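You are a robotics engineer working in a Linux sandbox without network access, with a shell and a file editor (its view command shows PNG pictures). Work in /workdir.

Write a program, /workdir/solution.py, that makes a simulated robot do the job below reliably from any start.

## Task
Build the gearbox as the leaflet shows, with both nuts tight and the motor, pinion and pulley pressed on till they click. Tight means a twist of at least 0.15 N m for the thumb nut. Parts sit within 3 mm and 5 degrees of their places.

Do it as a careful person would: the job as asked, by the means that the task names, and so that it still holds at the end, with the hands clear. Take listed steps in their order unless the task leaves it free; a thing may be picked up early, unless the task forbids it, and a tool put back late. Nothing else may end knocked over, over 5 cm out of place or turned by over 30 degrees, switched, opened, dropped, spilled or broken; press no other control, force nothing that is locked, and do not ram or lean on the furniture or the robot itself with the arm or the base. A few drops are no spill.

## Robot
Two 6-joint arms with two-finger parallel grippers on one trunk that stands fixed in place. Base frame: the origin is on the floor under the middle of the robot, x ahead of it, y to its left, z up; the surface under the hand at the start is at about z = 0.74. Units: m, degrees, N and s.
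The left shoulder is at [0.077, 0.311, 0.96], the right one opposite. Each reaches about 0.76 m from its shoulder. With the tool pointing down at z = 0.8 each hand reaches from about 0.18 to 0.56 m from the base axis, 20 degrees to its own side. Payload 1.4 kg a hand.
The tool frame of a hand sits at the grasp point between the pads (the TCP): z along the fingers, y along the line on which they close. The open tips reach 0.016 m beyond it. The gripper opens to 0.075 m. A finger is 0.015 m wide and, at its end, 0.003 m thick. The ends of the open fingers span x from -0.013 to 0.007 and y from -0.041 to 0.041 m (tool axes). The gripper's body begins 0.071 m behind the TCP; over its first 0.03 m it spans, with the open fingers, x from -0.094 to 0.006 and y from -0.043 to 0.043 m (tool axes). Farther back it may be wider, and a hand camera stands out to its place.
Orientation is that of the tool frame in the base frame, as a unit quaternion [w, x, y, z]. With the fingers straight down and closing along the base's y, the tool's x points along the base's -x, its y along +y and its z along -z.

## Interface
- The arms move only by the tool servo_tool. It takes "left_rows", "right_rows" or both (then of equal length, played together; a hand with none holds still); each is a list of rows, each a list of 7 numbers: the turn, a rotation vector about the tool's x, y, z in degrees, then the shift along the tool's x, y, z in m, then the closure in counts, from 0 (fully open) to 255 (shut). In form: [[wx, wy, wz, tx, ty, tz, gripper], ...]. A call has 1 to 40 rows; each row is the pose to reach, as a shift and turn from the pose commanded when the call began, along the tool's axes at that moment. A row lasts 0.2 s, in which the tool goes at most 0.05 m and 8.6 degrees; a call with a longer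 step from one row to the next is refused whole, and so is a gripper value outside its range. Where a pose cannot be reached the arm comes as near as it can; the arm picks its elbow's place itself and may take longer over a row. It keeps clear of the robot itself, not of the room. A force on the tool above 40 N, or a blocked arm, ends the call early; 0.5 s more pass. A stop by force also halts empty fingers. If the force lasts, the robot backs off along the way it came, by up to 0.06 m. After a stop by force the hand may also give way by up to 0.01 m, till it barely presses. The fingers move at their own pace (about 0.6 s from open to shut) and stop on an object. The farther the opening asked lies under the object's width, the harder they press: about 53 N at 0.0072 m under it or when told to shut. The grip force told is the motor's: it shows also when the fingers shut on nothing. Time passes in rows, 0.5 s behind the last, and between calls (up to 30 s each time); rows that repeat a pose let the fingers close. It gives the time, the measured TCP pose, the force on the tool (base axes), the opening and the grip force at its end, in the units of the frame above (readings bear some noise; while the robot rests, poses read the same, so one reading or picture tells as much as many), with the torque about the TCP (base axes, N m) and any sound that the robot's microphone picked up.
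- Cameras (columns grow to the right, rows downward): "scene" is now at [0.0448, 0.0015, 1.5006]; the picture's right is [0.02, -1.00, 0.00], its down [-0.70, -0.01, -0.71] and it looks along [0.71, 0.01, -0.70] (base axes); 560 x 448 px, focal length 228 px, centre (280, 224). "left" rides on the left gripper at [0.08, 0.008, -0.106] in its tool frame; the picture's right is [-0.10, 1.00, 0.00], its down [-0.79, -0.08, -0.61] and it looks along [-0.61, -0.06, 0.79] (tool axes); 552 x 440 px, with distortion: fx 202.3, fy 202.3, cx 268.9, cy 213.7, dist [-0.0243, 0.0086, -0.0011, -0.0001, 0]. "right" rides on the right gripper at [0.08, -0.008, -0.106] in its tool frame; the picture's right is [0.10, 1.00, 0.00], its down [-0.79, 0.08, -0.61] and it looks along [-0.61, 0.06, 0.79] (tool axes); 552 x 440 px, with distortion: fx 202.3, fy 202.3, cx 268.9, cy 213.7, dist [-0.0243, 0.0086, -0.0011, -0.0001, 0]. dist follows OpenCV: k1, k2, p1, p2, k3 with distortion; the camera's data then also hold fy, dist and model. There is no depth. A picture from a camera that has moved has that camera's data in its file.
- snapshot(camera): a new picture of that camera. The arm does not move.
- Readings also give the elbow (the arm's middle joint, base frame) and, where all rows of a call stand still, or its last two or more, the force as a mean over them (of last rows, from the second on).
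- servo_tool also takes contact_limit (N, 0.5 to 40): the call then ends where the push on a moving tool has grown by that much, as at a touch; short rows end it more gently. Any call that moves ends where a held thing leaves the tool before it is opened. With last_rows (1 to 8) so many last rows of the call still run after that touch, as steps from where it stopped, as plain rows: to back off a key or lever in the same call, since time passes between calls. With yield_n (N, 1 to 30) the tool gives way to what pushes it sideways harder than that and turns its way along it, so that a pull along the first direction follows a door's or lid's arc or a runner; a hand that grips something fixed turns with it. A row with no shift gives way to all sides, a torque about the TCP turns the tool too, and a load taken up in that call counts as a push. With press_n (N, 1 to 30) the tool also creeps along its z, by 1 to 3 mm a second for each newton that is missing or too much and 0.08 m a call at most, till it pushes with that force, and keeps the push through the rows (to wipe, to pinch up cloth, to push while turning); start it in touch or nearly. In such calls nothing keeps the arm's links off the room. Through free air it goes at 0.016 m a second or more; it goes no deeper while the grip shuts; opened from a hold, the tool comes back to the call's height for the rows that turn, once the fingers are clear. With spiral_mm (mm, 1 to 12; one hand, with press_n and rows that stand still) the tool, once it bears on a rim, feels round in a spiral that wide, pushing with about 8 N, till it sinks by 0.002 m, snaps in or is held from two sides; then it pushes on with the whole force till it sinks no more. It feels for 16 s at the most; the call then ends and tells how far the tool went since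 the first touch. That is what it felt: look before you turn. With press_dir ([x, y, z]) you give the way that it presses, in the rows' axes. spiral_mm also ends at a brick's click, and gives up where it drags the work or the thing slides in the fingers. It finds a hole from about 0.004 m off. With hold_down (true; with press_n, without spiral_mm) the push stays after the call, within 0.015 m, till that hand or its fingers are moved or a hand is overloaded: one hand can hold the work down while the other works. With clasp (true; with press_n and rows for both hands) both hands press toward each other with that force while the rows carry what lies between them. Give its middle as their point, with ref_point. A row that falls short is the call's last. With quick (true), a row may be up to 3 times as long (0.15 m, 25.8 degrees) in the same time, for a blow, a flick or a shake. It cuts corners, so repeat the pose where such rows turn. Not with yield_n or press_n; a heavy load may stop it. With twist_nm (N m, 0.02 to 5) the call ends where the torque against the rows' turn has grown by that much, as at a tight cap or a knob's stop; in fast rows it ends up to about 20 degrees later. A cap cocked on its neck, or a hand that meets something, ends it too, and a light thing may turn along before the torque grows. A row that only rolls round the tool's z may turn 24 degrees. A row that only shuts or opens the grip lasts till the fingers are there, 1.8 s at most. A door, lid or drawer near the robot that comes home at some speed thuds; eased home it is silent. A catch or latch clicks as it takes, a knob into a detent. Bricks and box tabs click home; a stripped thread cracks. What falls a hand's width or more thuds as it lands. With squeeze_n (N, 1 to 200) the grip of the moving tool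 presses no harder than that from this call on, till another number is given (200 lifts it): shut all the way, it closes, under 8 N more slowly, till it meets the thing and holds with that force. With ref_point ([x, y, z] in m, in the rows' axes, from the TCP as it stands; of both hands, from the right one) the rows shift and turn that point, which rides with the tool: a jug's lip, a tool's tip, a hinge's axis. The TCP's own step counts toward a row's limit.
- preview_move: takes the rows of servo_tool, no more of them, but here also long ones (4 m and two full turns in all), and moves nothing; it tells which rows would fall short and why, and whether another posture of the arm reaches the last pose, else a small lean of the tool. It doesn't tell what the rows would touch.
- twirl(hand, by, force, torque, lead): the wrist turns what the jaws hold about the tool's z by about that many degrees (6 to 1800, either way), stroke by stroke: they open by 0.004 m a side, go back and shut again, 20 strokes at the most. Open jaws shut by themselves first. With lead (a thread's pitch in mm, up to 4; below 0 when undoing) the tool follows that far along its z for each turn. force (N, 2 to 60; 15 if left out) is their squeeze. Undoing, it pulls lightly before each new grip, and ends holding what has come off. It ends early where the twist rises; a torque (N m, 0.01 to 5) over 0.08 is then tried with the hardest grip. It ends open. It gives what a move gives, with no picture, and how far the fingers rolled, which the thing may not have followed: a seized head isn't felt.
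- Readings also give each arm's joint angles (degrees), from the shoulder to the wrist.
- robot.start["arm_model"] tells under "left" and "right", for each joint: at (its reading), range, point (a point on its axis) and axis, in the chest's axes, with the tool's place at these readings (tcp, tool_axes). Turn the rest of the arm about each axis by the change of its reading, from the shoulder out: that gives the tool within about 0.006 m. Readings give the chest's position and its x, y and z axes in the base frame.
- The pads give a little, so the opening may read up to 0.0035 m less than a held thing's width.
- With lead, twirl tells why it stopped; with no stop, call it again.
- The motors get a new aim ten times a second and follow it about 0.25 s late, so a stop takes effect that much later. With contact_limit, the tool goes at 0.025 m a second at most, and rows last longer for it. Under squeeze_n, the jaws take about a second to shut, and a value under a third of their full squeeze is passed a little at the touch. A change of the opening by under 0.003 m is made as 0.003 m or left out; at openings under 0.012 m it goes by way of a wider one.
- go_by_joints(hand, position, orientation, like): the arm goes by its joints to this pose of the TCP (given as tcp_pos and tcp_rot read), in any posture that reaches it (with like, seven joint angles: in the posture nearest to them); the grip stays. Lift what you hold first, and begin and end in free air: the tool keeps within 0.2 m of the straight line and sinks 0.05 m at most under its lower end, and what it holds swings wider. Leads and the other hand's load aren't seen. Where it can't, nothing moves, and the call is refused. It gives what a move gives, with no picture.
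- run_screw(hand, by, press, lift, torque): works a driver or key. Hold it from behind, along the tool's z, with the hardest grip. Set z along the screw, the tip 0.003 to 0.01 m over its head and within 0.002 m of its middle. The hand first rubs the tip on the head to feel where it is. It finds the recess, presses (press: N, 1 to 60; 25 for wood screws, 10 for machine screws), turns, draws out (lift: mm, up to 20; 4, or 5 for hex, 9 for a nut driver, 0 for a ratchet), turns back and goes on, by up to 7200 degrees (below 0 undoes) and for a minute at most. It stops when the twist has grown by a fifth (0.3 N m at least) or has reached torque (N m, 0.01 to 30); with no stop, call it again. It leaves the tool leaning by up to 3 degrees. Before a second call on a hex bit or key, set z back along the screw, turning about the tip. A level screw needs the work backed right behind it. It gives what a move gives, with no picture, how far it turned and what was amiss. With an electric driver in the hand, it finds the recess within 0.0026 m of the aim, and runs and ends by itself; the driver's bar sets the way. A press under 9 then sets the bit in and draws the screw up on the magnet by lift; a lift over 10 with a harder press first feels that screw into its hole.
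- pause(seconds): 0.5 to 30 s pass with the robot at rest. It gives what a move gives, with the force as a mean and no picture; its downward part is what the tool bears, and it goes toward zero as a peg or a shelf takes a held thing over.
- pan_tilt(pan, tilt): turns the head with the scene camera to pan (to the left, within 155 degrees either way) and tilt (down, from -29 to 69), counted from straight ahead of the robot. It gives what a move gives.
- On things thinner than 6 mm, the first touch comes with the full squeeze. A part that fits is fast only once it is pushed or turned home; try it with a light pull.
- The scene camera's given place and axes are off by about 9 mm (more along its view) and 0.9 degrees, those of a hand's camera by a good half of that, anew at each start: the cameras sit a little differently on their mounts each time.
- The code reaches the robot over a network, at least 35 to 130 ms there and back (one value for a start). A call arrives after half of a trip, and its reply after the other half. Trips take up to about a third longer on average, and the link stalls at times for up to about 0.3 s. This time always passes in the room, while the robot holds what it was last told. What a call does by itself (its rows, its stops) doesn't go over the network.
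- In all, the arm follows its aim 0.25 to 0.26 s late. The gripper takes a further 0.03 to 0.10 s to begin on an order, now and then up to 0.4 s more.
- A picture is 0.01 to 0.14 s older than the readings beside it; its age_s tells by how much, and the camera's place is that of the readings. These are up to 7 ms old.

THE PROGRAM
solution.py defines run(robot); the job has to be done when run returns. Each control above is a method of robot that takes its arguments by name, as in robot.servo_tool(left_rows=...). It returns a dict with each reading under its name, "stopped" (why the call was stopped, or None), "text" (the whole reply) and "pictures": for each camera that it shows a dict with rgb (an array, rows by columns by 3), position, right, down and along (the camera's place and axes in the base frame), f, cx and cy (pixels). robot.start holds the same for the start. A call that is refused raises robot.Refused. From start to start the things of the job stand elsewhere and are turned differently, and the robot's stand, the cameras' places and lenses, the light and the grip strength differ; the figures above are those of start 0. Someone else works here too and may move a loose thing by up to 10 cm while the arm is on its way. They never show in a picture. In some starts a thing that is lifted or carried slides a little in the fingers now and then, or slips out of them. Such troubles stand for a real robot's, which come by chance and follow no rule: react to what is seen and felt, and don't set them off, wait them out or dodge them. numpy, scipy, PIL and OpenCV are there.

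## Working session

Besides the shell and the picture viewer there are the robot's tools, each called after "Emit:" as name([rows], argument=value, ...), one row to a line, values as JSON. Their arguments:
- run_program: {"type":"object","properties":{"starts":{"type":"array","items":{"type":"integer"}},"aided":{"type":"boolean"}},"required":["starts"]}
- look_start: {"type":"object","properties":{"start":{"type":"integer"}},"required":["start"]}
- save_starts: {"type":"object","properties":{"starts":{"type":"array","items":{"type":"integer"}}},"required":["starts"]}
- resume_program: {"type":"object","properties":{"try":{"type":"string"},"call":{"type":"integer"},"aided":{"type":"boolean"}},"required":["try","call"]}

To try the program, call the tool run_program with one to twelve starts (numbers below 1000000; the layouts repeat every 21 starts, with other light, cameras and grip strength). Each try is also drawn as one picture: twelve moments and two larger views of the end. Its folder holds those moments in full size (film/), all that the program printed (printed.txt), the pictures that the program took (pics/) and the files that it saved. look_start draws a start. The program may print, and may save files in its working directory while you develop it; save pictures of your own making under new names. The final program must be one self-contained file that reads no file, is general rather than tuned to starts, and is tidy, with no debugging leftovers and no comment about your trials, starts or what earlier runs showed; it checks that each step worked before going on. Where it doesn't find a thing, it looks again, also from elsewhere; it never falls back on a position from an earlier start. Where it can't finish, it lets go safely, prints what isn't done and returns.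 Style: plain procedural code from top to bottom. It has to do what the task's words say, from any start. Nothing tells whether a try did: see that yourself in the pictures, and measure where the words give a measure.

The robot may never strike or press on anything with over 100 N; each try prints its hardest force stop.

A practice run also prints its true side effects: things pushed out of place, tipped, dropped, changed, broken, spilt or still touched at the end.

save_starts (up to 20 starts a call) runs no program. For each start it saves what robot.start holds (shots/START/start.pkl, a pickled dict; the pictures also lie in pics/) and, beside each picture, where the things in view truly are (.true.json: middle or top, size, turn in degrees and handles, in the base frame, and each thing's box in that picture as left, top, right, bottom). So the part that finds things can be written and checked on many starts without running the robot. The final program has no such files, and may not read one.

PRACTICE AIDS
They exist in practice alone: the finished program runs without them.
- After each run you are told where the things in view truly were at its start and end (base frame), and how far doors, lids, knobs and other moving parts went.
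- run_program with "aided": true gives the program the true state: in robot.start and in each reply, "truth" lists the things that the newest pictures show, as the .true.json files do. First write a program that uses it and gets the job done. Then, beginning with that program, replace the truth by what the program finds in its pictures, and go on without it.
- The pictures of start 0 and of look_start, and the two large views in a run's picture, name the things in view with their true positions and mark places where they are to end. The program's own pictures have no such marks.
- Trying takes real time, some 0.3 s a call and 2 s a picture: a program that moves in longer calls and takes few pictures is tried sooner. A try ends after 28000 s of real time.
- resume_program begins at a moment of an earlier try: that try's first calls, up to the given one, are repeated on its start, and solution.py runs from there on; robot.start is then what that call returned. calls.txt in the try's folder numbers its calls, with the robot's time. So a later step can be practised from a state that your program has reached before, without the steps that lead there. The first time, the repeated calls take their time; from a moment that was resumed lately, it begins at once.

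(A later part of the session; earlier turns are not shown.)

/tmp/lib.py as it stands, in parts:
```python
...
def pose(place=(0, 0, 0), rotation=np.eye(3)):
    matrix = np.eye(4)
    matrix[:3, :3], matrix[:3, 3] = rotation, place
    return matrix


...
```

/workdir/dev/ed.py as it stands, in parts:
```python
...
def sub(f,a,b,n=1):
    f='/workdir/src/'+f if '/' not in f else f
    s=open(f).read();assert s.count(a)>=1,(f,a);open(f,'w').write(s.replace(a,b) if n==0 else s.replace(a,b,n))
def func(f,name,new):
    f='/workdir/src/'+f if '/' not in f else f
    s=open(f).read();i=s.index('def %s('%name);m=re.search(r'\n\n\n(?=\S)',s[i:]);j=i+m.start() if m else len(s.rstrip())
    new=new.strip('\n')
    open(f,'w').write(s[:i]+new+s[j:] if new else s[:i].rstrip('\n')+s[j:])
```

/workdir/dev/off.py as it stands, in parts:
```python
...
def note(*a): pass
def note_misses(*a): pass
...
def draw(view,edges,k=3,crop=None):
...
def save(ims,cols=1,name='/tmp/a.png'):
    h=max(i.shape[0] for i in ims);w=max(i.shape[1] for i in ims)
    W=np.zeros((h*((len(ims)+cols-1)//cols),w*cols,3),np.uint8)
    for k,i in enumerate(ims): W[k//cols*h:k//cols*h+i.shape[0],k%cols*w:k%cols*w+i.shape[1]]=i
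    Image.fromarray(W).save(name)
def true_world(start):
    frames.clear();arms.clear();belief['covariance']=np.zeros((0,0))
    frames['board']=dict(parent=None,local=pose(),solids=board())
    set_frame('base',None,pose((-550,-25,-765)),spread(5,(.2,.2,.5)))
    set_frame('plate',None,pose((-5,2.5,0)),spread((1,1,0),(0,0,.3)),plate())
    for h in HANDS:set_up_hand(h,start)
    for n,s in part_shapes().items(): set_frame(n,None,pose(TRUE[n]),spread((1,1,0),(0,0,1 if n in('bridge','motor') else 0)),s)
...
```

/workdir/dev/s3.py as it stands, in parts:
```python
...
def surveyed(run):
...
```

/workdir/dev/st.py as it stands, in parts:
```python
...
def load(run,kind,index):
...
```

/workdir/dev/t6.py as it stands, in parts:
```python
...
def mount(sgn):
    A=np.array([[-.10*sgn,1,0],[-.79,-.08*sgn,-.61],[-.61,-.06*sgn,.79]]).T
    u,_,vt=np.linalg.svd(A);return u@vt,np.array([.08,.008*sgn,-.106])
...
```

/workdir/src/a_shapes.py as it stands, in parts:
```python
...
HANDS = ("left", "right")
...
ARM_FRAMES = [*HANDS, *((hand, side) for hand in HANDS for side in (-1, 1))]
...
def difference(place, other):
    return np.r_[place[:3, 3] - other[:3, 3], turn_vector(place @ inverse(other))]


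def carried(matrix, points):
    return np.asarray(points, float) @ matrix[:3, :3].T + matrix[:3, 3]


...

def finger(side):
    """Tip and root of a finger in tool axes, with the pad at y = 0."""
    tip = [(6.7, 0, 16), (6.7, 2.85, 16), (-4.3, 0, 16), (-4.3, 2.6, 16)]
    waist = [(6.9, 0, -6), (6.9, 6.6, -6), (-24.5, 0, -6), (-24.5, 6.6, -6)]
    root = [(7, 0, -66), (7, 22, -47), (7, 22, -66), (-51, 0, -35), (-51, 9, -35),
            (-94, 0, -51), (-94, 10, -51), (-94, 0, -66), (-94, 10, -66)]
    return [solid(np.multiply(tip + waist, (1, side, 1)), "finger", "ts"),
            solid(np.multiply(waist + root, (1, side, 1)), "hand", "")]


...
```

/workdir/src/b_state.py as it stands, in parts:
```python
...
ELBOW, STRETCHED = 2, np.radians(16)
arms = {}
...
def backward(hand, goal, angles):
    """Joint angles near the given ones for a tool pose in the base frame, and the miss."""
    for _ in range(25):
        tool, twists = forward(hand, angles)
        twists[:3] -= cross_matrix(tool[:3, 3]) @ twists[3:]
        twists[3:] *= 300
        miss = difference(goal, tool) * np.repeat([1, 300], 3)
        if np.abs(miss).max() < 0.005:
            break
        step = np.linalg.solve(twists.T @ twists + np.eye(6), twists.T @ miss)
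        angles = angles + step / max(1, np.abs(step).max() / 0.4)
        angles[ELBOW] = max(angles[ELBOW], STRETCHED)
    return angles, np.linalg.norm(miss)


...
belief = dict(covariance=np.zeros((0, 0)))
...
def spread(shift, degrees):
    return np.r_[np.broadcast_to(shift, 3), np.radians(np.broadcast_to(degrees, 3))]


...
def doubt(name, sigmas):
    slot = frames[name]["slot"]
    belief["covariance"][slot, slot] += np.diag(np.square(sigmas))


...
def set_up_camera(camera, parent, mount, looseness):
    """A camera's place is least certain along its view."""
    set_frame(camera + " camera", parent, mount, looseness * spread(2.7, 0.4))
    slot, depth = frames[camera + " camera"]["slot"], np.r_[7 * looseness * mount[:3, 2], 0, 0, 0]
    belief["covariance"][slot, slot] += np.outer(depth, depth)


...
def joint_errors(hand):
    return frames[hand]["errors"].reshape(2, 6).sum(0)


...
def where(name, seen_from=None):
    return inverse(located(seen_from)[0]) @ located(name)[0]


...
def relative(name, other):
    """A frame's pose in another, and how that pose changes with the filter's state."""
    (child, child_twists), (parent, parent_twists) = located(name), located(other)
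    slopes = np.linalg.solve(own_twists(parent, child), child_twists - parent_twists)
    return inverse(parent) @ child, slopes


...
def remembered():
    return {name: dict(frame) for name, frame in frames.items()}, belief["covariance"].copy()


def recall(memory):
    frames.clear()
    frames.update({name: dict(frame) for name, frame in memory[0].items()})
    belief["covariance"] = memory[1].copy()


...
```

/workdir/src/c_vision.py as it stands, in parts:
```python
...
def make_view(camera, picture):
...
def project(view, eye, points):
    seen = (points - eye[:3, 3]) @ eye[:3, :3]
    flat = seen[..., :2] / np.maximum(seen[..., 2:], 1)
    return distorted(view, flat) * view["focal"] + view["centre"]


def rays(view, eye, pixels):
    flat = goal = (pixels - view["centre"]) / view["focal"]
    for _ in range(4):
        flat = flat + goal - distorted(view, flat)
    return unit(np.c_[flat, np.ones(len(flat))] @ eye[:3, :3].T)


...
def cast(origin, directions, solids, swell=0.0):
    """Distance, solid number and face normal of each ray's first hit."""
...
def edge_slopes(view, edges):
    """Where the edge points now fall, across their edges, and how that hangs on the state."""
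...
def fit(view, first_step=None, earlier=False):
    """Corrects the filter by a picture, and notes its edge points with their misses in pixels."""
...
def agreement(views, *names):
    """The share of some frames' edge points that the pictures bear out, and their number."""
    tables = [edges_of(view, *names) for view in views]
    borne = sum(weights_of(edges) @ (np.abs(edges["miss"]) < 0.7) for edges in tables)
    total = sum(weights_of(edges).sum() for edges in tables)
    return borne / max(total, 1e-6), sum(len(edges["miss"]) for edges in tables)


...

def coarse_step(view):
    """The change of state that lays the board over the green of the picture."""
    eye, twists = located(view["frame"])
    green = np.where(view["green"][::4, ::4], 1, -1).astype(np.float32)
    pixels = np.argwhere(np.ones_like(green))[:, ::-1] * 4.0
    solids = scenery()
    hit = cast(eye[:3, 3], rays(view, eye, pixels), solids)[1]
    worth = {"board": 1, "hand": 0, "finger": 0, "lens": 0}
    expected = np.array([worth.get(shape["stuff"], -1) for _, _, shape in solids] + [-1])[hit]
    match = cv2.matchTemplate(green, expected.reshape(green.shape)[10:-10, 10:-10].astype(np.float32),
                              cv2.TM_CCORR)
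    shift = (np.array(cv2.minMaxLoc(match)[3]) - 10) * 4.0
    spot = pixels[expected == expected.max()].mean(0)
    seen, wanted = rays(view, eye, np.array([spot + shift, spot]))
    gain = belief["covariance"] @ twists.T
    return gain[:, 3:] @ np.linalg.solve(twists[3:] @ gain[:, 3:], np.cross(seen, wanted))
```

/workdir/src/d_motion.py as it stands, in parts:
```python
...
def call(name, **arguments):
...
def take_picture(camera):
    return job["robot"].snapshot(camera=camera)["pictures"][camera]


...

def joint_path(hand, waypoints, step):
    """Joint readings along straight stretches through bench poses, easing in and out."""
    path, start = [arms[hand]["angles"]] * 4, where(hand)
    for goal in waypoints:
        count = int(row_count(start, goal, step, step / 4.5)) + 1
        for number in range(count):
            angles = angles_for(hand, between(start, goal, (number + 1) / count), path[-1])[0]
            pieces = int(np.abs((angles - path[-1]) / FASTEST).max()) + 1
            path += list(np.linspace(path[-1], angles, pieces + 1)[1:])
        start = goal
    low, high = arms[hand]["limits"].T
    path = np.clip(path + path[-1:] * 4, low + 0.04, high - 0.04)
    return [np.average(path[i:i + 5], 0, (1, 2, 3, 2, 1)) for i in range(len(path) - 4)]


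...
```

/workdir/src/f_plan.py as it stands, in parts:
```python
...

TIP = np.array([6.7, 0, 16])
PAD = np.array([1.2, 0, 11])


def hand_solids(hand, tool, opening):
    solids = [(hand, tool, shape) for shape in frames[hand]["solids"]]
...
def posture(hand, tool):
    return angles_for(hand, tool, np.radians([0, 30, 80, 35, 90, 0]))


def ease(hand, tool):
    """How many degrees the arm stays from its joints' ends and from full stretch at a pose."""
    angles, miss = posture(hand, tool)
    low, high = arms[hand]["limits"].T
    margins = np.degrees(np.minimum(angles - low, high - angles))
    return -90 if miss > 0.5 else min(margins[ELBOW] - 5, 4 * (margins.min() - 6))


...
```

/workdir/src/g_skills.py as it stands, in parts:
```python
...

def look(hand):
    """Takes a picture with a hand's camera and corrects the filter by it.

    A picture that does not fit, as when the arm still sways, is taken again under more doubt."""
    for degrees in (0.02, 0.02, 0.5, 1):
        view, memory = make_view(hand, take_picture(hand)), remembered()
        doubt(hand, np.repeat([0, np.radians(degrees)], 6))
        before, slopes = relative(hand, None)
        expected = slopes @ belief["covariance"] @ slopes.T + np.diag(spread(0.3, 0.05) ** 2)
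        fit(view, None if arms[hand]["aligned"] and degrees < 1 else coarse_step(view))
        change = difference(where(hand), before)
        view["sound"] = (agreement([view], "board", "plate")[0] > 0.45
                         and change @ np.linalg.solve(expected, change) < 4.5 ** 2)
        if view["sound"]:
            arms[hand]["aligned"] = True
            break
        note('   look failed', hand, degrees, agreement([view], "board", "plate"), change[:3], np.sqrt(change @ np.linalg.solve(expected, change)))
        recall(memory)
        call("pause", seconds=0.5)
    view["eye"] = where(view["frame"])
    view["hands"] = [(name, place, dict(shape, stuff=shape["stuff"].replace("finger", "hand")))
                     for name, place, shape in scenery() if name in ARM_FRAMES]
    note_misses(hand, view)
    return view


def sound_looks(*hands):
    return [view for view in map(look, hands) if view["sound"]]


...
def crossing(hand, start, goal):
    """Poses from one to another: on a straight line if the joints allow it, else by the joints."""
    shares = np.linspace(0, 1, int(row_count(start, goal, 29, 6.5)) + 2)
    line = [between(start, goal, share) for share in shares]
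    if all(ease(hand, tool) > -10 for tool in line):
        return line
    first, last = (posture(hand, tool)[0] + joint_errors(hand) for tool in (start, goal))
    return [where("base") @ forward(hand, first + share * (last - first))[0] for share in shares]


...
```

View /tmp/a.png

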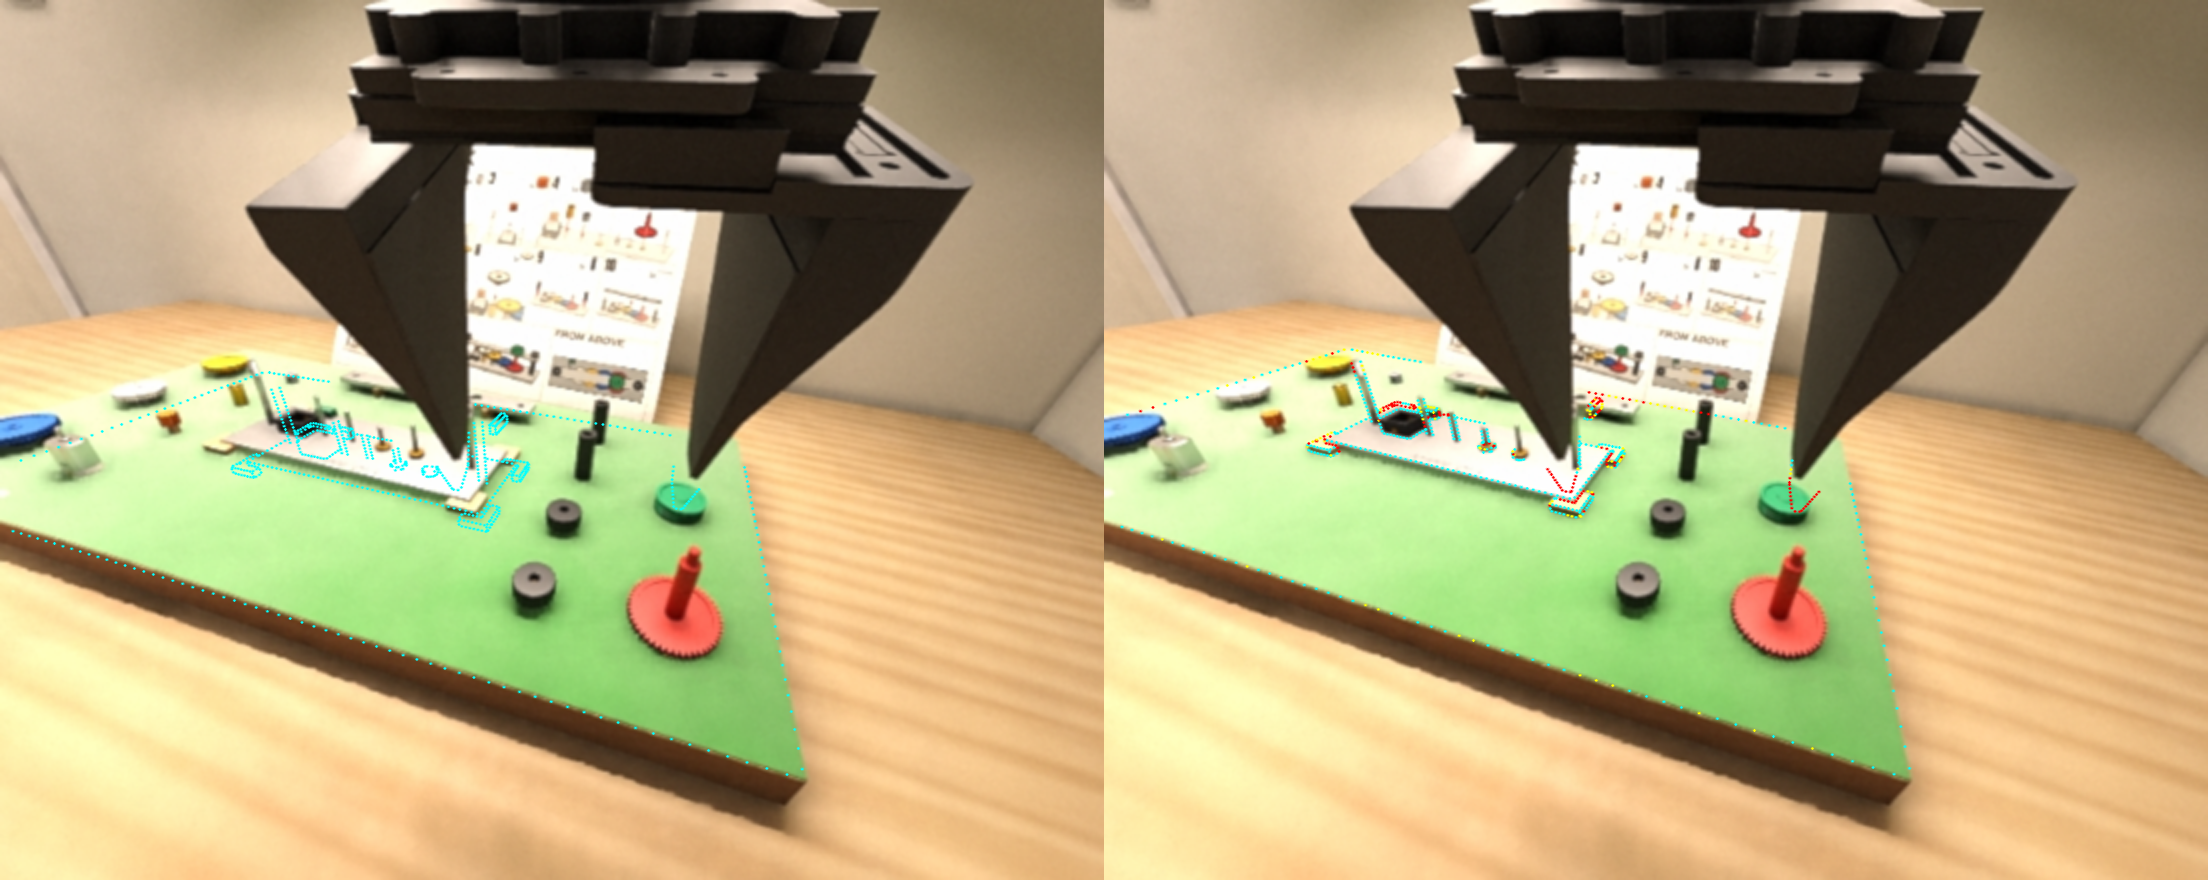

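```bash
cd /workdir/dev; cp -r ../src src_013; python3 - <<'E'
from ed import *
sub('b_state.py','''        step = np.linalg.solve(twists.T @ twists + np.eye(6), twists.T @ miss)
        angles = angles + step / max(1, np.abs(step).max() / 0.4)
        angles[ELBOW] = max(angles[ELBOW], STRETCHED)
''','''        normal, pull = twists.T @ twists + np.eye(6), twists.T @ miss
        if angles[ELBOW] + np.linalg.solve(normal, pull)[ELBOW] < STRETCHED:
            normal[ELBOW], pull[ELBOW] = np.eye(6)[ELBOW], STRETCHED - angles[ELBOW]
        step = np.linalg.solve(normal, pull)
        angles = angles + step / max(1, np.abs(step).max() / 0.4)
''')
sub('b_state.py','looseness * spread(2.7, 0.4)','looseness * spread(3.3, 0.4)')
sub('g_skills.py','''    first, last = (posture(hand, tool)[0] + joint_errors(hand) for tool in (start, goal))
''','''    first, last = (within_limits(hand, posture(hand, tool)[0]) + joint_errors(hand) for tool in (start, goal))
''')
sub('d_motion.py','''    low, high = arms[hand]["limits"].T
    path = np.clip(path + path[-1:] * 4, low + 0.04, high - 0.04)
''','''    path = within_limits(hand, path + path[-1:] * 4)
''')
sub('d_motion.py','''def joint_path(''','''def within_limits(hand, angles):
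    low, high = arms[hand]["limits"].T
    return np.clip(angles, low + 0.04, high - 0.04)


def joint_path(''')
func('c_vision.py','coarse_step','''
def best_shift(image, template):
    """By how many pixels a template fits best off the middle of an image."""
    match = cv2.matchTemplate(image.astype(np.float32), template.astype(np.float32), cv2.TM_CCOEFF_NORMED)
    return np.array(cv2.minMaxLoc(match)[3]) - np.array(match.shape[::-1]) // 2


def board_mark(view):
    """A point of the board, and the pixel at which the green of the picture puts it."""
    eye, green, solids = where(view["frame"]), view["green"][::4, ::4], scenery()
    pixels = np.argwhere(np.ones_like(green))[:, ::-1] * 4.0
    sight = rays(view, eye, pixels)
    depth, hit, _ = cast(eye[:3, 3], sight, solids)
    expected = np.flatnonzero(hit == 0) if (hit == 0).any() else np.zeros(1, int)
    spot = expected[np.argmin(np.square(pixels[expected] - pixels[expected].mean(0)).sum(1))]
    shift = 4 * best_shift(green, (hit == 0).reshape(green.shape)[10:-10, 10:-10])
    return "board", eye[:3, 3] + min(depth[spot], 500) * sight[spot], pixels[spot] + shift


def finger_mark(view, name):
    """A fingertip, and the pixel at which the dark wedge in the picture puts it."""
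    eye, place = where(view["frame"]), where(name)
    pixel = project(view, eye, carried(place, TIP))
    window = np.argwhere(np.ones((41, 41)))[:, ::-1] + pixel.round() - 20
    hit = cast(eye[:3, 3], rays(view, eye, window), [(name, place, shape) for shape in finger(name[1])])[1]
    dark = -np.minimum(view["tint"][..., 2], -0.3)
    around = cv2.getRectSubPix(dark.astype(np.float32), (101, 101), tuple(pixel.round()))
    return name, TIP, pixel + best_shift(around, (hit >= 0).reshape(41, 41))


def coarse_step(view, fingers=()):
    """The change of state that lays the board and the fingers roughly over their pictures."""
    names, points, pixels = zip(board_mark(view), *(finger_mark(view, name) for name in fingers))
    marks = dict(frame=np.repeat([list(frames).index(name) for name in names], 2),
                 local=np.repeat(points, 2, 0), pixel=np.repeat(pixels, 2, 0),
                 across=np.tile(np.eye(2), (len(names), 1)))
    moved, slopes = edge_slopes(view, marks)
    gain = belief["covariance"] @ slopes.T
    return -gain @ np.linalg.solve(slopes @ gain + np.eye(len(moved)), moved)
''')
sub('f_plan.py','''TIP = np.array([6.7, 0, 16])
PAD = np.array([1.2, 0, 11])


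''','')
sub('a_shapes.py','''def finger(side):''','''# The lowest corner and the middle of a pad, in tool axes.
TIP = np.array([6.7, 0, 16])
PAD = np.array([1.2, 0, 11])


def finger(side):''')
func('g_skills.py','look','''
def look(hand):
    """Takes a picture with a hand's camera and corrects the filter by it.

    A picture that does not fit, as when the arm still sways, is taken again under more doubt.
    The first one has to fit the fingers too, as it tells how the camera sits on the hand."""
    fingers = () if arms[hand]["aligned"] else ((hand, -1), (hand, 1))
    for degrees in (0.02, 0.02, 0.5, 1):
        view, memory = make_view(hand, take_picture(hand)), remembered()
        doubt(hand, np.repeat([0, np.radians(degrees)], 6))
        before, slopes = relative(hand, None)
        expected = slopes @ belief["covariance"] @ slopes.T + np.diag(spread(0.3, 0.05) ** 2)
        fit(view, coarse_step(view, fingers) if fingers or degrees == 1 else None)
        change = difference(where(hand), before)
        view["sound"] = (agreement([view], "board", "plate")[0] > 0.45
                         and change @ np.linalg.solve(expected, change) < 4.5 ** 2
                         and all(agreement([view], name)[0] > 0.5 for name in fingers))
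        if view["sound"]:
            arms[hand]["aligned"] = True
            break
        note('   look failed', hand, degrees, agreement([view], "board", "plate"), [agreement([view], name) for name in fingers], change[:3], np.sqrt(change @ np.linalg.solve(expected, change)))
        recall(memory)
        call("pause", seconds=0.5)
    view["eye"] = where(view["frame"])
    view["hands"] = [(name, place, dict(shape, stuff=shape["stuff"].replace("finger", "hand")))
                     for name, place, shape in scenery() if name in ARM_FRAMES]
    note_misses(hand, view)
    return view
''')
E
cat > s12.py <<'E'
# fingertip search on all saved start pictures
from off import *
S=[]
for k in range(20):
    st=pickle.load(open(f'/workdir/shots/{k}/start.pkl','rb'));true_world(st)
    row=[]
    for h in HANDS:
        v=make_view(h,st['pictures'][h])
        for sd in(-1,1):
            m=finger_mark(v,(h,sd));row+=list(m[2]-project(v,where(v['frame']),carried(where((h,sd)),TIP)))
    S.append(row);print(k,np.round(row).astype(int))
print(np.mean(S,0),np.std(S,0))
E
python3 s12.py; cat s3.py | head -40
```

```text
0 [3 0 0 0 0 6 0 5]
1 [ 6  8  4  9  6 -9 11 -8]
2 [ 8 -2 12 -4  7  8  9  6]
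3 [ 7  1  1  3 -4  2  0  0]
4 [ 7 -4  8  2 -1 -3 12 -2]
5 [3 4 6 4 0 1 1 1]
6 [ 0  6  6  7 -9  0 -1  1]
7 [ 5  5  6  6  6  8 -5  7]
8 [-3  7  0  7 -5  6 -6  5]
9 [ 3  8 -7 12 -5 10 -6 11]
10 [-2 -9 -6 -7 -3 -2 10  0]
11 [ 3  5 11  4  8  9  7  7]
12 [ 0  1  9  0  1 -1  1  0]
13 [-1  2 -3  5 -5  3 -5  3]
14 [-2  5 -5  7 -2  0 -5  1]
15 [-4  0 -1  1 -3 -5  1 -4]
16 [ 0  0  7  1 -2  7 -8  6]
17 [ 6 -3  7 -4 -8 16  0 17]
18 [ -6  -9   3  -8  -6   4 -11   6]
19 [-3  2 -3  2 -2 -6  2 -5]
[ 1.5   1.35  2.75  2.35 -1.35  2.7   0.35  2.85] [4.06 4.84 5.57 5.09 4.76 6.03 6.45 5.59]
# survey test on the first pictures of run 012
import os;os.environ['SRC']='a-i'
from off import *
import off
def surveyed(run):
    L=read_log(run)
    class R:
        class Refused(Exception):pass
        start=L[0][2];i=0
        def __getattr__(s,n):
            def f(**k):
                if n=='pause': return L[R.i][2]
                if n=='snapshot':
                    j=R.i
                    while j+1<len(L) and L[j+1][0] in('snapshot','pause'): j+=1
                    while L[j][0]!='snapshot': j-=1
                    return dict(L[j][2],pictures={k['camera']:picture(run,j,L)})
                R.i+=1
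                while L[R.i][0]!=n: R.i+=1
                return L[R.i][2]
            return f
    frames.clear();arms.clear();belief['covariance']=np.zeros((0,0))
    set_up(R());views=[]
    for lookout in LOOKOUTS[:2]:
        for h in HANDS:
            call('servo_tool');views+=sound_looks(h)
    return views
if __name__=='__main__':
  for k in eval(sys.argv[1]):
    run='012_start%d'%k;views=surveyed(run);out=[];t=time.time()
    for n in SEARCH_ORDER:
        s,p=seek(views,n,ground(n),(0,) if len(sys.argv)<3 else RESTS[n])[0];put_in_mind(n,p)
        ts=[TRUE[m] for m in TRUE if m==n or ('nut' in n and 'nut' in m) or ('sleeve' in n and 'sleeve' in m)]
        e=min(np.linalg.norm(p[:3,3]-t) for t in ts)
        out.append('%s %.2f/%.0f%s'%(n[:3],s,e,' h%.0f'%heading_of(p) if n in('motor','bridge') else '')+(' T%d'%tipping_of(p) if tipping_of(p)>1 else ''))
    print(k,len(views),' '.join(out),'%.0fs'%(time.time()-t))
```

```bash
cd /workdir/dev; grep -n "def picture" -A8 off.py; ls ../runs | tr '\n' ' '; cat > s13.py <<'E'
from s3 import *
import s3
off.note=lambda *a:print('   ',*a)
def stress(L,seed):
    rng=np.random.default_rng(seed)
    su=off.set_up_camera
    def f(camera,parent,mount,l):
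        su(camera,parent,mount@pose(rng.normal(0,3,3)*(seed>0)*(l==1)),l)
    off.set_up_camera=f;return su
for run in sys.argv[1:]:
  for seed in (0,1,2):
    su=stress(None,seed);views=surveyed(run);off.set_up_camera=su
    print(run,seed,len(views),*['| '+' '.join('%.2f'%agreement([v],n)[0] for n in('board','plate',(v['frame'][:-7],-1),(v['frame'][:-7],1))) for v in views],where('base')[:3,3].round())
E
export OMP_NUM_THREADS=1; (python3 s13.py 012_start{6,7,8,9,10,11} > /tmp/o1 2>&1 & python3 s13.py 013_start{12,13,14,15,16,17} >/tmp/o2 2>&1; wait); cut -c1-200 /tmp/o1 /tmp/o2
```

```text
41:def picture(run,i,L):
42-    n,k,r,_=L[i];c=k['camera'];fs=sorted(glob.glob(f'/workdir/runs/{run}/pics/*_{c}.png'))
43-    fs=[f for f in fs if not os.path.basename(f).startswith('000')]
44-    j=sum(1 for x in L[1:i] if c in x[2].get('pictures',{}))
45-    return dict(r['pictures'][c],rgb=np.array(Image.open(fs[j]).convert('RGB')))
46-def views_of(run): return pickle.load(open(glob.glob(f'/workdir/runs/{run}/views.pkl')[0],'rb'))
47-def stage(d,parts=True):
48-    "flat world with the poses of a dumped look"
49-    frames.clear();belief['covariance']=np.zeros((0,0))
002_start1 003_start1 004_start1 005_start1 006_start1 006_start2 006_start3 007_start0 007_start1 007_start4 007_start5 007_start6 007_start7 008_start1 008_start5 009_start1 010_start1 011_start1 011_start2 012_start0 012_start1 012_start10 012_start11 012_start2 012_start3 012_start4 012_start5 012_start6 012_start7 012_start8 012_start9 013_start12 013_start13 013_start14 013_start15 013_start16 013_start17        look failed left 0.02 (np.float64(0.4070554008485376), 374) [] [-2.55  1.84 -1.94] 1.957951732392877
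       look failed left 0.02 (np.float64(0.4070554008485376), 374) [] [-2.55  1.84 -1.94] 1.957951732392877
       look failed left 0.5 (np.float64(0.39365008762136816), 374) [] [-3.06  2.35 -0.99] 1.331315997614378
012_start6 0 4 | 0.73 0.85 0.93 0.97 | 0.81 0.85 0.96 0.88 | 0.69 0.83 0.83 1.00 | 0.61 0.96 1.00 1.00 [-555.  -27. -764.]
       look failed left 0.02 (np.float64(0.4095259051221714), 376) [] [-2.72  1.9  -1.78] 2.08783429856812
       look failed left 0.02 (np.float64(0.4095259051221714), 376) [] [-2.72  1.9  -1.78] 2.08783429856812
       look failed left 0.5 (np.float64(0.36806623586075576), 384) [] [-0.46  2.51 -8.49] 2.056080857761966
012_start6 1 4 | 0.73 0.86 0.93 1.00 | 0.81 0.84 1.00 0.88 | 0.68 0.81 0.83 1.00 | 0.62 0.98 1.00 1.00 [-555.  -27. -764.]
       look failed left 0.02 (np.float64(0.40917005352722996), 375) [] [-2.55  1.77 -1.86] 1.9422960273114307
       look failed left 0.02 (np.float64(0.40917005352722996), 375) [] [-2.55  1.77 -1.86] 1.9422960273114307
       look failed left 0.5 (np.float64(0.3746287116949294), 378) [] [-2.06  1.4  -2.4 ] 0.8764867948533375
012_start6 2 4 | 0.73 0.85 0.93 0.97 | 0.80 0.84 1.00 0.82 | 0.70 0.83 0.83 1.00 | 0.61 0.98 1.00 1.00 [-555.  -27. -764.]
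       look failed right 0.02 (np.float64(0.3416023176286591), 327) [] [0.19 2.26 1.75] 1.279222480783072
       look failed right 0.02 (np.float64(0.3416023176286591), 327) [] [0.19 2.26 1.75] 1.279222480783072
012_start7 0 4 | 0.79 0.94 0.75 0.90 | 0.77 0.79 1.00 0.96 | 0.66 0.84 1.00 1.00 | 0.60 0.99 1.00 1.00 [-553.  -24. -763.]
       look failed right 0.02 (np.float64(0.41957881576999356), 226) [(np.float64(1.0000000000000002), 19), (np.float64(1.0), 19)] [  6.37  -9.92 -17.52] 2.2138745084955267
       look failed right 0.02 (np.float64(0.41957881576999356), 226) [(np.float64(1.0000000000000002), 19), (np.float64(1.0), 19)] [  6.37  -9.92 -17.52] 2.2138745084955267
       look failed right 0.5 (np.float64(0.31265916895256446), 225) [(np.float64(1.0000000000000002), 19), (np.float64(1.0), 20)] [  6.7  -10.83 -21.97] 2.7475118605571893
       look failed right 1 (np.float64(0.35452694152542963), 180) [(np.float64(1.0000000000000002), 19), (np.float64(1.0), 19)] [ 11.78  -8.4  -27.97] 2.6577081065474766
       look failed right 0.02 (np.float64(0.4192438910764186), 291) [(np.float64(1.0000000000000002), 19), (np.float64(1.0), 20)] [ 4.47  6.22 -4.07] 3.2314656409182363
       look failed right 0.02 (np.float64(0.4192438910764186), 291) [(np.float64(1.0000000000000002), 19), (np.float64(1.0), 20)] [ 4.47  6.22 -4.07] 3.2314656409182363
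       look failed right 0.5 (np.float64(0.422185232301076), 290) [(np.float64(1.0000000000000002), 19), (np.float64(1.0), 18)] [ 5.6   5.59 -2.22] 2.3232996412286036
       look failed right 1 (np.float64(0.4267179009807378), 289) [(np.float64(1.0000000000000002), 19), (np.float64(1.0), 17)] [ 8.12  6.39 -2.29] 1.8389694066454236
012_start7 1 2 | 0.79 0.94 0.75 0.90 | 0.66 0.85 1.00 1.00 [-548.  -25. -762.]
       look failed right 0.02 (np.float64(0.3329340928951308), 561) [(np.float64(1.0), 21), (np.float64(0.11355447526451246), 27)] [  2.7   -6.38 -22.44] 2.78093943800697
       look failed right 0.02 (np.float64(0.3329340928951308), 561) [(np.float64(1.0), 21), (np.float64(0.11355447526451246), 27)] [  2.7   -6.38 -22.44] 2.78093943800697
       look failed right 0.5 (np.float64(0.35205883072567384), 547) [(np.float64(1.0), 22), (np.float64(0.06642066420664205), 29)] [  0.19  -5.56 -26.35] 3.0346510293291167
       look failed right 1 (np.float64(0.34345606526668515), 547) [(np.float64(1.0), 22), (np.float64(0.06642066420664205), 29)] [ -0.35  -4.85 -26.5 ] 2.4814340061589344
012_start7 2 3 | 0.80 0.94 0.75 0.90 | 0.65 0.84 1.00 1.00 | 0.44 0.52 1.00 1.00 [-549.  -23. -762.]
012_start8 0 4 | 0.76 0.87 1.00 0.95 | 0.76 0.86 1.00 1.00 | 0.69 0.83 1.00 1.00 | 0.67 0.99 1.00 1.00 [-546.  -24. -763.]
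012_start8 1 4 | 0.75 0.86 1.00 0.95 | 0.77 0.86 0.94 1.00 | 0.70 0.85 1.00 1.00 | 0.67 0.99 1.00 1.00 [-546.  -24. -763.]
012_start8 2 4 | 0.76 0.87 1.00 0.95 | 0.76 0.86 0.94 1.00 | 0.68 0.84 1.00 1.00 | 0.64 0.99 1.00 1.00 [-546.  -24. -763.]
       look failed right 0.02 (np.float64(0.4062525936480009), 675) [(np.float64(1.0000000000000002), 22), (np.float64(0.9999999999999998), 25)] [ 2.32 -3.88 -2.28] 1.59807335551614
       look failed right 0.02 (np.float64(0.4062525936480009), 675) [(np.float64(1.0000000000000002), 22), (np.float64(0.9999999999999998), 25)] [ 2.32 -3.88 -2.28] 1.59807335551614
012_start9 0 4 | 0.80 0.87 0.94 1.00 | 0.78 0.85 1.00 0.92 | 0.65 0.82 0.96 1.00 | 0.63 0.94 1.00 0.96 [-544.  -27. -764.]
       look failed right 0.02 (np.float64(0.4228090012715883), 685) [(np.float64(1.0000000000000002), 22), (np.float64(0.9196334155798377), 25)] [0.02 0.34 3.87] 1.0711271156672915
       look failed right 0.02 (np.float64(0.4228090012715883), 685) [(np.float64(1.0000000000000002), 22), (np.float64(0.9196334155798377), 25)] [0.02 0.34 3.87] 1.0711271156672915
       look failed right 0.5 (np.float64(0.4030982772169725), 685) [(np.float64(1.0000000000000002), 22), (np.float64(0.9196334155798377), 25)] [-0.45  0.17  4.47] 1.0047654313909815
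       look failed right 1 (np.float64(0.39408135440684), 683) [(np.float64(1.0000000000000002), 22), (np.float64(0.9196334155798377), 25)] [-0.54  0.47  5.02] 1.025411330941245
       look failed right 0.02 (np.float64(0.2689063992899212), 301) [(np.float64(1.0000000000000002), 22), (np.float64(0.9196334155798377), 25)] [ 4.65 -1.18 -1.37] 1.270325832987307
       look failed right 0.02 (np.float64(0.2689063992899212), 301) [(np.float64(1.0000000000000002), 22), (np.float64(0.9196334155798377), 25)] [ 4.65 -1.18 -1.37] 1.270325832987307
       look failed right 0.5 (np.float64(0.2710170650382795), 299) [(np.float64(1.0000000000000002), 22), (np.float64(0.9598167077899187), 25)] [ 5.04 -2.   -0.75] 1.1199386865558758
       look failed right 1 (np.float64(0.27681646898227064), 298) [(np.float64(1.0000000000000002), 22), (np.float64(0.9999999999999998), 25)] [ 6.12 -2.36 -0.28] 1.3889995953200611
012_start9 1 2 | 0.80 0.87 0.94 1.00 | 0.65 0.83 0.96 1.00 [-544.  -28. -763.]
       look failed right 0.02 (np.float64(0.8064718185414461), 652) [(np.float64(0.37269271034216767), 22), (np.float64(0.15285599356395813), 26)] [-1.08  7.04  1.05] 2.8921989009786238
       look failed right 0.02 (np.float64(0.8064718185414461), 652) [(np.float64(0.37269271034216767), 22), (np.float64(0.15285599356395813), 26)] [-1.08  7.04  1.05] 2.8921989009786238
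       look failed right 0.5 (np.float64(0.8036689170875514), 650) [(np.float64(0.4260840817675905), 22), (np.float64(0.15285599356395813), 26)] [-1.12  7.07  0.95] 2.7976419532950265
       look failed right 1 (np.float64(0.7919973466718716), 649) [(np.float64(0.37269271034216767), 22), (np.float64(0.15285599356395813), 26)] [-1.23  7.06  1.27] 2.5528957243622683
       look failed right 0.02 (np.float64(0.29101946380328797), 295) [(np.float64(0.28744985673352447), 22), (np.float64(0.19303955933900854), 25)] [ 2.84 -0.09 -3.71] 1.1486503548308182
       look failed right 0.02 (np.float64(0.29101946380328797), 295) [(np.float64(0.28744985673352447), 22), (np.float64(0.19303955933900854), 25)] [ 2.84 -0.09 -3.71] 1.1486503548308182
       look failed right 0.5 (np.float64(0.2723214714195661), 299) [(np.float64(0.16017411427626868), 22), (np.float64(0.1942192456820585), 25)] [-0.69  1.64 -6.95] 0.8661191893384536
       look failed right 1 (np.float64(0.3103463024311544), 297) [(np.float64(0.3096148332218294), 21), (np.float64(0.271907861792689), 25)] [ 1.78 -1.32 -2.71] 0.7985839495463173
012_start9 2 2 | 0.80 0.87 0.94 1.00 | 0.66 0.82 0.96 1.00 [-544.  -28. -763.]
012_start10 0 4 | 0.78 0.85 1.00 1.00 | 0.67 0.79 1.00 0.88 | 0.67 0.84 1.00 1.00 | 0.51 0.98 1.00 1.00 [-563.  -23. -763.]
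012_start10 1 4 | 0.79 0.86 1.00 1.00 | 0.68 0.80 1.00 0.91 | 0.68 0.84 1.00 1.00 | 0.52 0.97 1.00 1.00 [-563.  -23. -763.]
012_start10 2 4 | 0.79 0.85 1.00 1.00 | 0.67 0.80 1.00 0.87 | 0.68 0.84 1.00 1.00 | 0.50 0.97 1.00 1.00 [-563.  -23. -763.]
012_start11 0 4 | 0.80 0.90 0.79 0.96 | 0.79 0.82 1.00 0.97 | 0.75 0.84 1.00 1.00 | 0.68 1.00 1.00 0.96 [-550.  -25. -764.]
012_start11 1 4 | 0.80 0.90 0.79 0.96 | 0.78 0.82 1.00 0.96 | 0.75 0.84 1.00 1.00 | 0.68 1.00 1.00 0.96 [-550.  -25. -764.]
       look failed right 0.02 (np.float64(0.321766228277719), 649) [(np.float64(1.0), 18), (np.float64(0.9637034161490688), 26)] [ 4.05 -4.05 -8.3 ] 1.4774235547639523
       look failed right 0.02 (np.float64(0.321766228277719), 649) [(np.float64(1.0), 18), (np.float64(0.9637034161490688), 26)] [ 4.05 -4.05 -8.3 ] 1.4774235547639523
012_start11 2 4 | 0.81 0.90 0.79 0.96 | 0.78 0.81 1.00 0.96 | 0.74 0.84 1.00 1.00 | 0.69 1.00 1.00 0.96 [-550.  -25. -764.]
013_start12 0 4 | 0.51 0.54 0.76 0.93 | 0.76 0.88 1.00 0.83 | 0.51 0.62 0.95 1.00 | 0.67 0.99 1.00 0.87 [-561.  -24. -763.]
013_start12 1 4 | 0.66 0.83 0.80 0.88 | 0.79 0.87 1.00 0.83 | 0.65 0.76 0.94 1.00 | 0.68 1.00 1.00 0.87 [-562.  -26. -765.]
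013_start12 2 4 | 0.65 0.82 0.81 0.88 | 0.79 0.86 1.00 0.83 | 0.65 0.77 0.94 1.00 | 0.67 1.00 1.00 0.83 [-562.  -26. -765.]
013_start13 0 4 | 0.72 0.91 0.91 0.93 | 0.74 0.83 1.00 0.92 | 0.66 0.86 1.00 1.00 | 0.59 0.96 1.00 0.94 [-549.  -28. -764.]
013_start13 1 4 | 0.72 0.91 0.91 0.93 | 0.74 0.83 1.00 0.92 | 0.65 0.86 1.00 1.00 | 0.57 0.98 1.00 0.94 [-549.  -28. -764.]
013_start13 2 4 | 0.71 0.91 0.96 0.93 | 0.75 0.83 1.00 0.92 | 0.65 0.86 1.00 1.00 | 0.59 0.98 1.00 0.94 [-549.  -28. -764.]
013_start14 0 4 | 0.77 0.87 0.95 1.00 | 0.74 0.84 1.00 0.87 | 0.70 0.87 1.00 1.00 | 0.68 0.99 1.00 1.00 [-564.  -27. -764.]
013_start14 1 4 | 0.76 0.87 0.95 1.00 | 0.72 0.84 1.00 0.87 | 0.69 0.86 1.00 1.00 | 0.70 0.99 1.00 1.00 [-564.  -27. -763.]
013_start14 2 4 | 0.76 0.87 0.95 1.00 | 0.74 0.84 1.00 0.87 | 0.69 0.87 1.00 1.00 | 0.70 0.99 1.00 1.00 [-564.  -27. -764.]
013_start15 0 4 | 0.73 0.88 1.00 0.95 | 0.78 0.83 1.00 0.93 | 0.67 0.84 1.00 1.00 | 0.64 0.99 1.00 0.94 [-538.  -25. -764.]
013_start15 1 4 | 0.73 0.87 1.00 0.95 | 0.77 0.82 1.00 0.93 | 0.67 0.84 1.00 1.00 | 0.63 0.99 1.00 0.91 [-538.  -24. -763.]
013_start15 2 4 | 0.72 0.88 1.00 0.95 | 0.76 0.83 1.00 0.93 | 0.68 0.83 1.00 1.00 | 0.62 0.99 1.00 0.94 [-538.  -25. -763.]
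013_start16 0 4 | 0.73 0.87 1.00 0.96 | 0.75 0.84 1.00 0.81 | 0.70 0.81 1.00 1.00 | 0.65 0.98 1.00 0.82 [-549.  -27. -763.]
013_start16 1 4 | 0.73 0.88 1.00 0.96 | 0.77 0.83 1.00 0.81 | 0.70 0.80 1.00 1.00 | 0.65 0.99 1.00 0.86 [-549.  -27. -763.]
013_start16 2 4 | 0.72 0.87 1.00 0.96 | 0.76 0.83 0.93 0.81 | 0.70 0.79 1.00 1.00 | 0.65 0.99 1.00 0.82 [-549.  -27. -763.]
013_start17 0 4 | 0.78 0.89 1.00 1.00 | 0.62 0.84 1.00 1.00 | 0.64 0.85 1.00 1.00 | 0.69 0.98 1.00 1.00 [-550.  -24. -765.]
013_start17 1 4 | 0.77 0.89 1.00 1.00 | 0.63 0.86 0.58 0.50 | 0.63 0.86 1.00 1.00 | 0.67 1.00 0.50 0.29 [-550.  -23. -766.]
       look failed right 0.02 (np.float64(0.6830971405759886), 539) [(np.float64(0.20892460249615322), 22), (np.float64(0.20071017923571188), 27)] [ -0.88   3.52 -14.82] 2.7211819646731215
       look failed right 0.02 (np.float64(0.6830971405759886), 539) [(np.float64(0.20892460249615322), 22), (np.float64(0.20071017923571188), 27)] [ -0.88   3.52 -14.82] 2.7211819646731215
       look failed right 0.5 (np.float64(0.687007185887064), 534) [(np.float64(0.1639208771833159), 22), (np.float64(0.11159959418329389), 27)] [ -2.47   4.02 -14.72] 2.5571574627189233
       look failed right 1 (np.float64(0.6871964229248745), 534) [(np.float64(0.20789024188660535), 22), (np.float64(0.20071017923571188), 27)] [ -2.21   4.07 -15.07] 2.1569160269732595
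       look failed right 0.02 (np.float64(0.7539692556622057), 311) [(np.float64(0.0), 22), (np.float64(0.14653488104815537), 26)] [ -0.1    4.94 -17.22] 2.151234150835035
       look failed right 0.02 (np.float64(0.7539692556622057), 311) [(np.float64(0.0), 22), (np.float64(0.14653488104815537), 26)] [ -0.1    4.94 -17.22] 2.151234150835035
       look failed right 0.5 (np.float64(0.7795082164079368), 309) [(np.float64(0.0), 22), (np.float64(0.13797768008116335), 27)] [  1.86   4.98 -18.17] 1.9817752038741392
       look failed right 1 (np.float64(0.7571267077780062), 309) [(np.float64(0.0), 21), (np.float64(0.14653488104815537), 26)] [  3.35   4.83 -18.72] 1.7390520316658535
013_start17 2 2 | 0.78 0.89 1.00 1.00 | 0.67 0.87 1.00 1.00 [-552.  -25. -764.]
```

```bash
cd /workdir/dev; cat > s14.py <<'E'
from s3 import *
ims=[];of=off.fit
def f(v,*a,**k):
    of(v,*a,**k)
    if 'scene' not in v['frame']:
        s=agreement([v],'board','plate')[0];print(run,v['frame'],'%.2f'%s)
        if s<.6 and not got: ims.append(draw(v,v['edges'],2));got.append(1)
off.fit=f
for run in('012_start6','012_start7','012_start9','013_start12'): got=[];surveyed(run)
save(ims,2)
E
python3 s14.py | tr '\n' ';'
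```

```text
012_start6 left camera 0.78;012_start6 right camera 0.83;012_start6 left camera 0.41;012_start6 left camera 0.41;012_start6 left camera 0.39;012_start6 left camera 0.75;012_start6 right camera 0.69;012_start7 left camera 0.86;012_start7 right camera 0.78;012_start7 left camera 0.74;012_start7 right camera 0.34;012_start7 right camera 0.34;012_start7 right camera 0.69;012_start9 left camera 0.83;012_start9 right camera 0.41;012_start9 right camera 0.41;012_start9 right camera 0.81;012_start9 left camera 0.73;012_start9 right camera 0.72;013_start12 left camera 0.53;013_start12 right camera 0.81;013_start12 left camera 0.55;013_start12 right camera 0.74;
```

```bash
cd /workdir; ls; wc -l src/*; ls dev; ls runs 2>/dev/null | tail -30
```

```text
__pycache__
dev
pics
runs
shots
solution.py
src
start0
  245 src/a_shapes.py
  234 src/b_state.py
  330 src/c_vision.py
  169 src/d_motion.py
  174 src/e_search.py
  240 src/f_plan.py
  195 src/g_skills.py
  262 src/h_parts.py
  118 src/i_run.py
 1967 total
ba.pkl
ba.py
build.sh
common.py
e1.py
e2.py
e3.py
e4.py
ed.py
hooks.py
kin.py
lib0.py
lib1.py
m2.py
mock.py
model0.py
mont.py
off.py
rec.py
ref.py
replay.py
s1.py
s10.py
s11.py
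s12.py
s13.py
s14.py
s2.py
s3.py
s4.py
s5.py
s6.py
s7.py
s8.py
s9.py
snap.py
src_012
src_013
st.py
surveys.pkl
t1.py
t2.py
t3.py
t4.py
t5.py
t6.py
t7.py
tints.pkl
u1.py
u2.py
u3.py
u4.py
u5.py
u6.py
u7.py
u8.py
v1.py
v2.py
v3.py
v4.py
v5.py
v6.pkl
v6.py
vis.py
w1.py
w2.py
w3.py
w4.py
w5.py
w6.py
w7.py
x1.py
x2.py
x3.py
x4.py
x5.py
x6.py
x7.py
y1.py
y2.py
y3.py
y4.py
y5.py
y6.py
y7.py
z1.py
z2.py
z3.py
007_start0
007_start1
007_start4
007_start5
007_start6
007_start7
008_start1
008_start5
009_start1
010_start1
011_start1
011_start2
012_start0
012_start1
012_start10
012_start11
012_start2
012_start3
012_start4
012_start5
012_start6
012_start7
012_start8
012_start9
013_start12
013_start13
013_start14
013_start15
013_start16
013_start17
```

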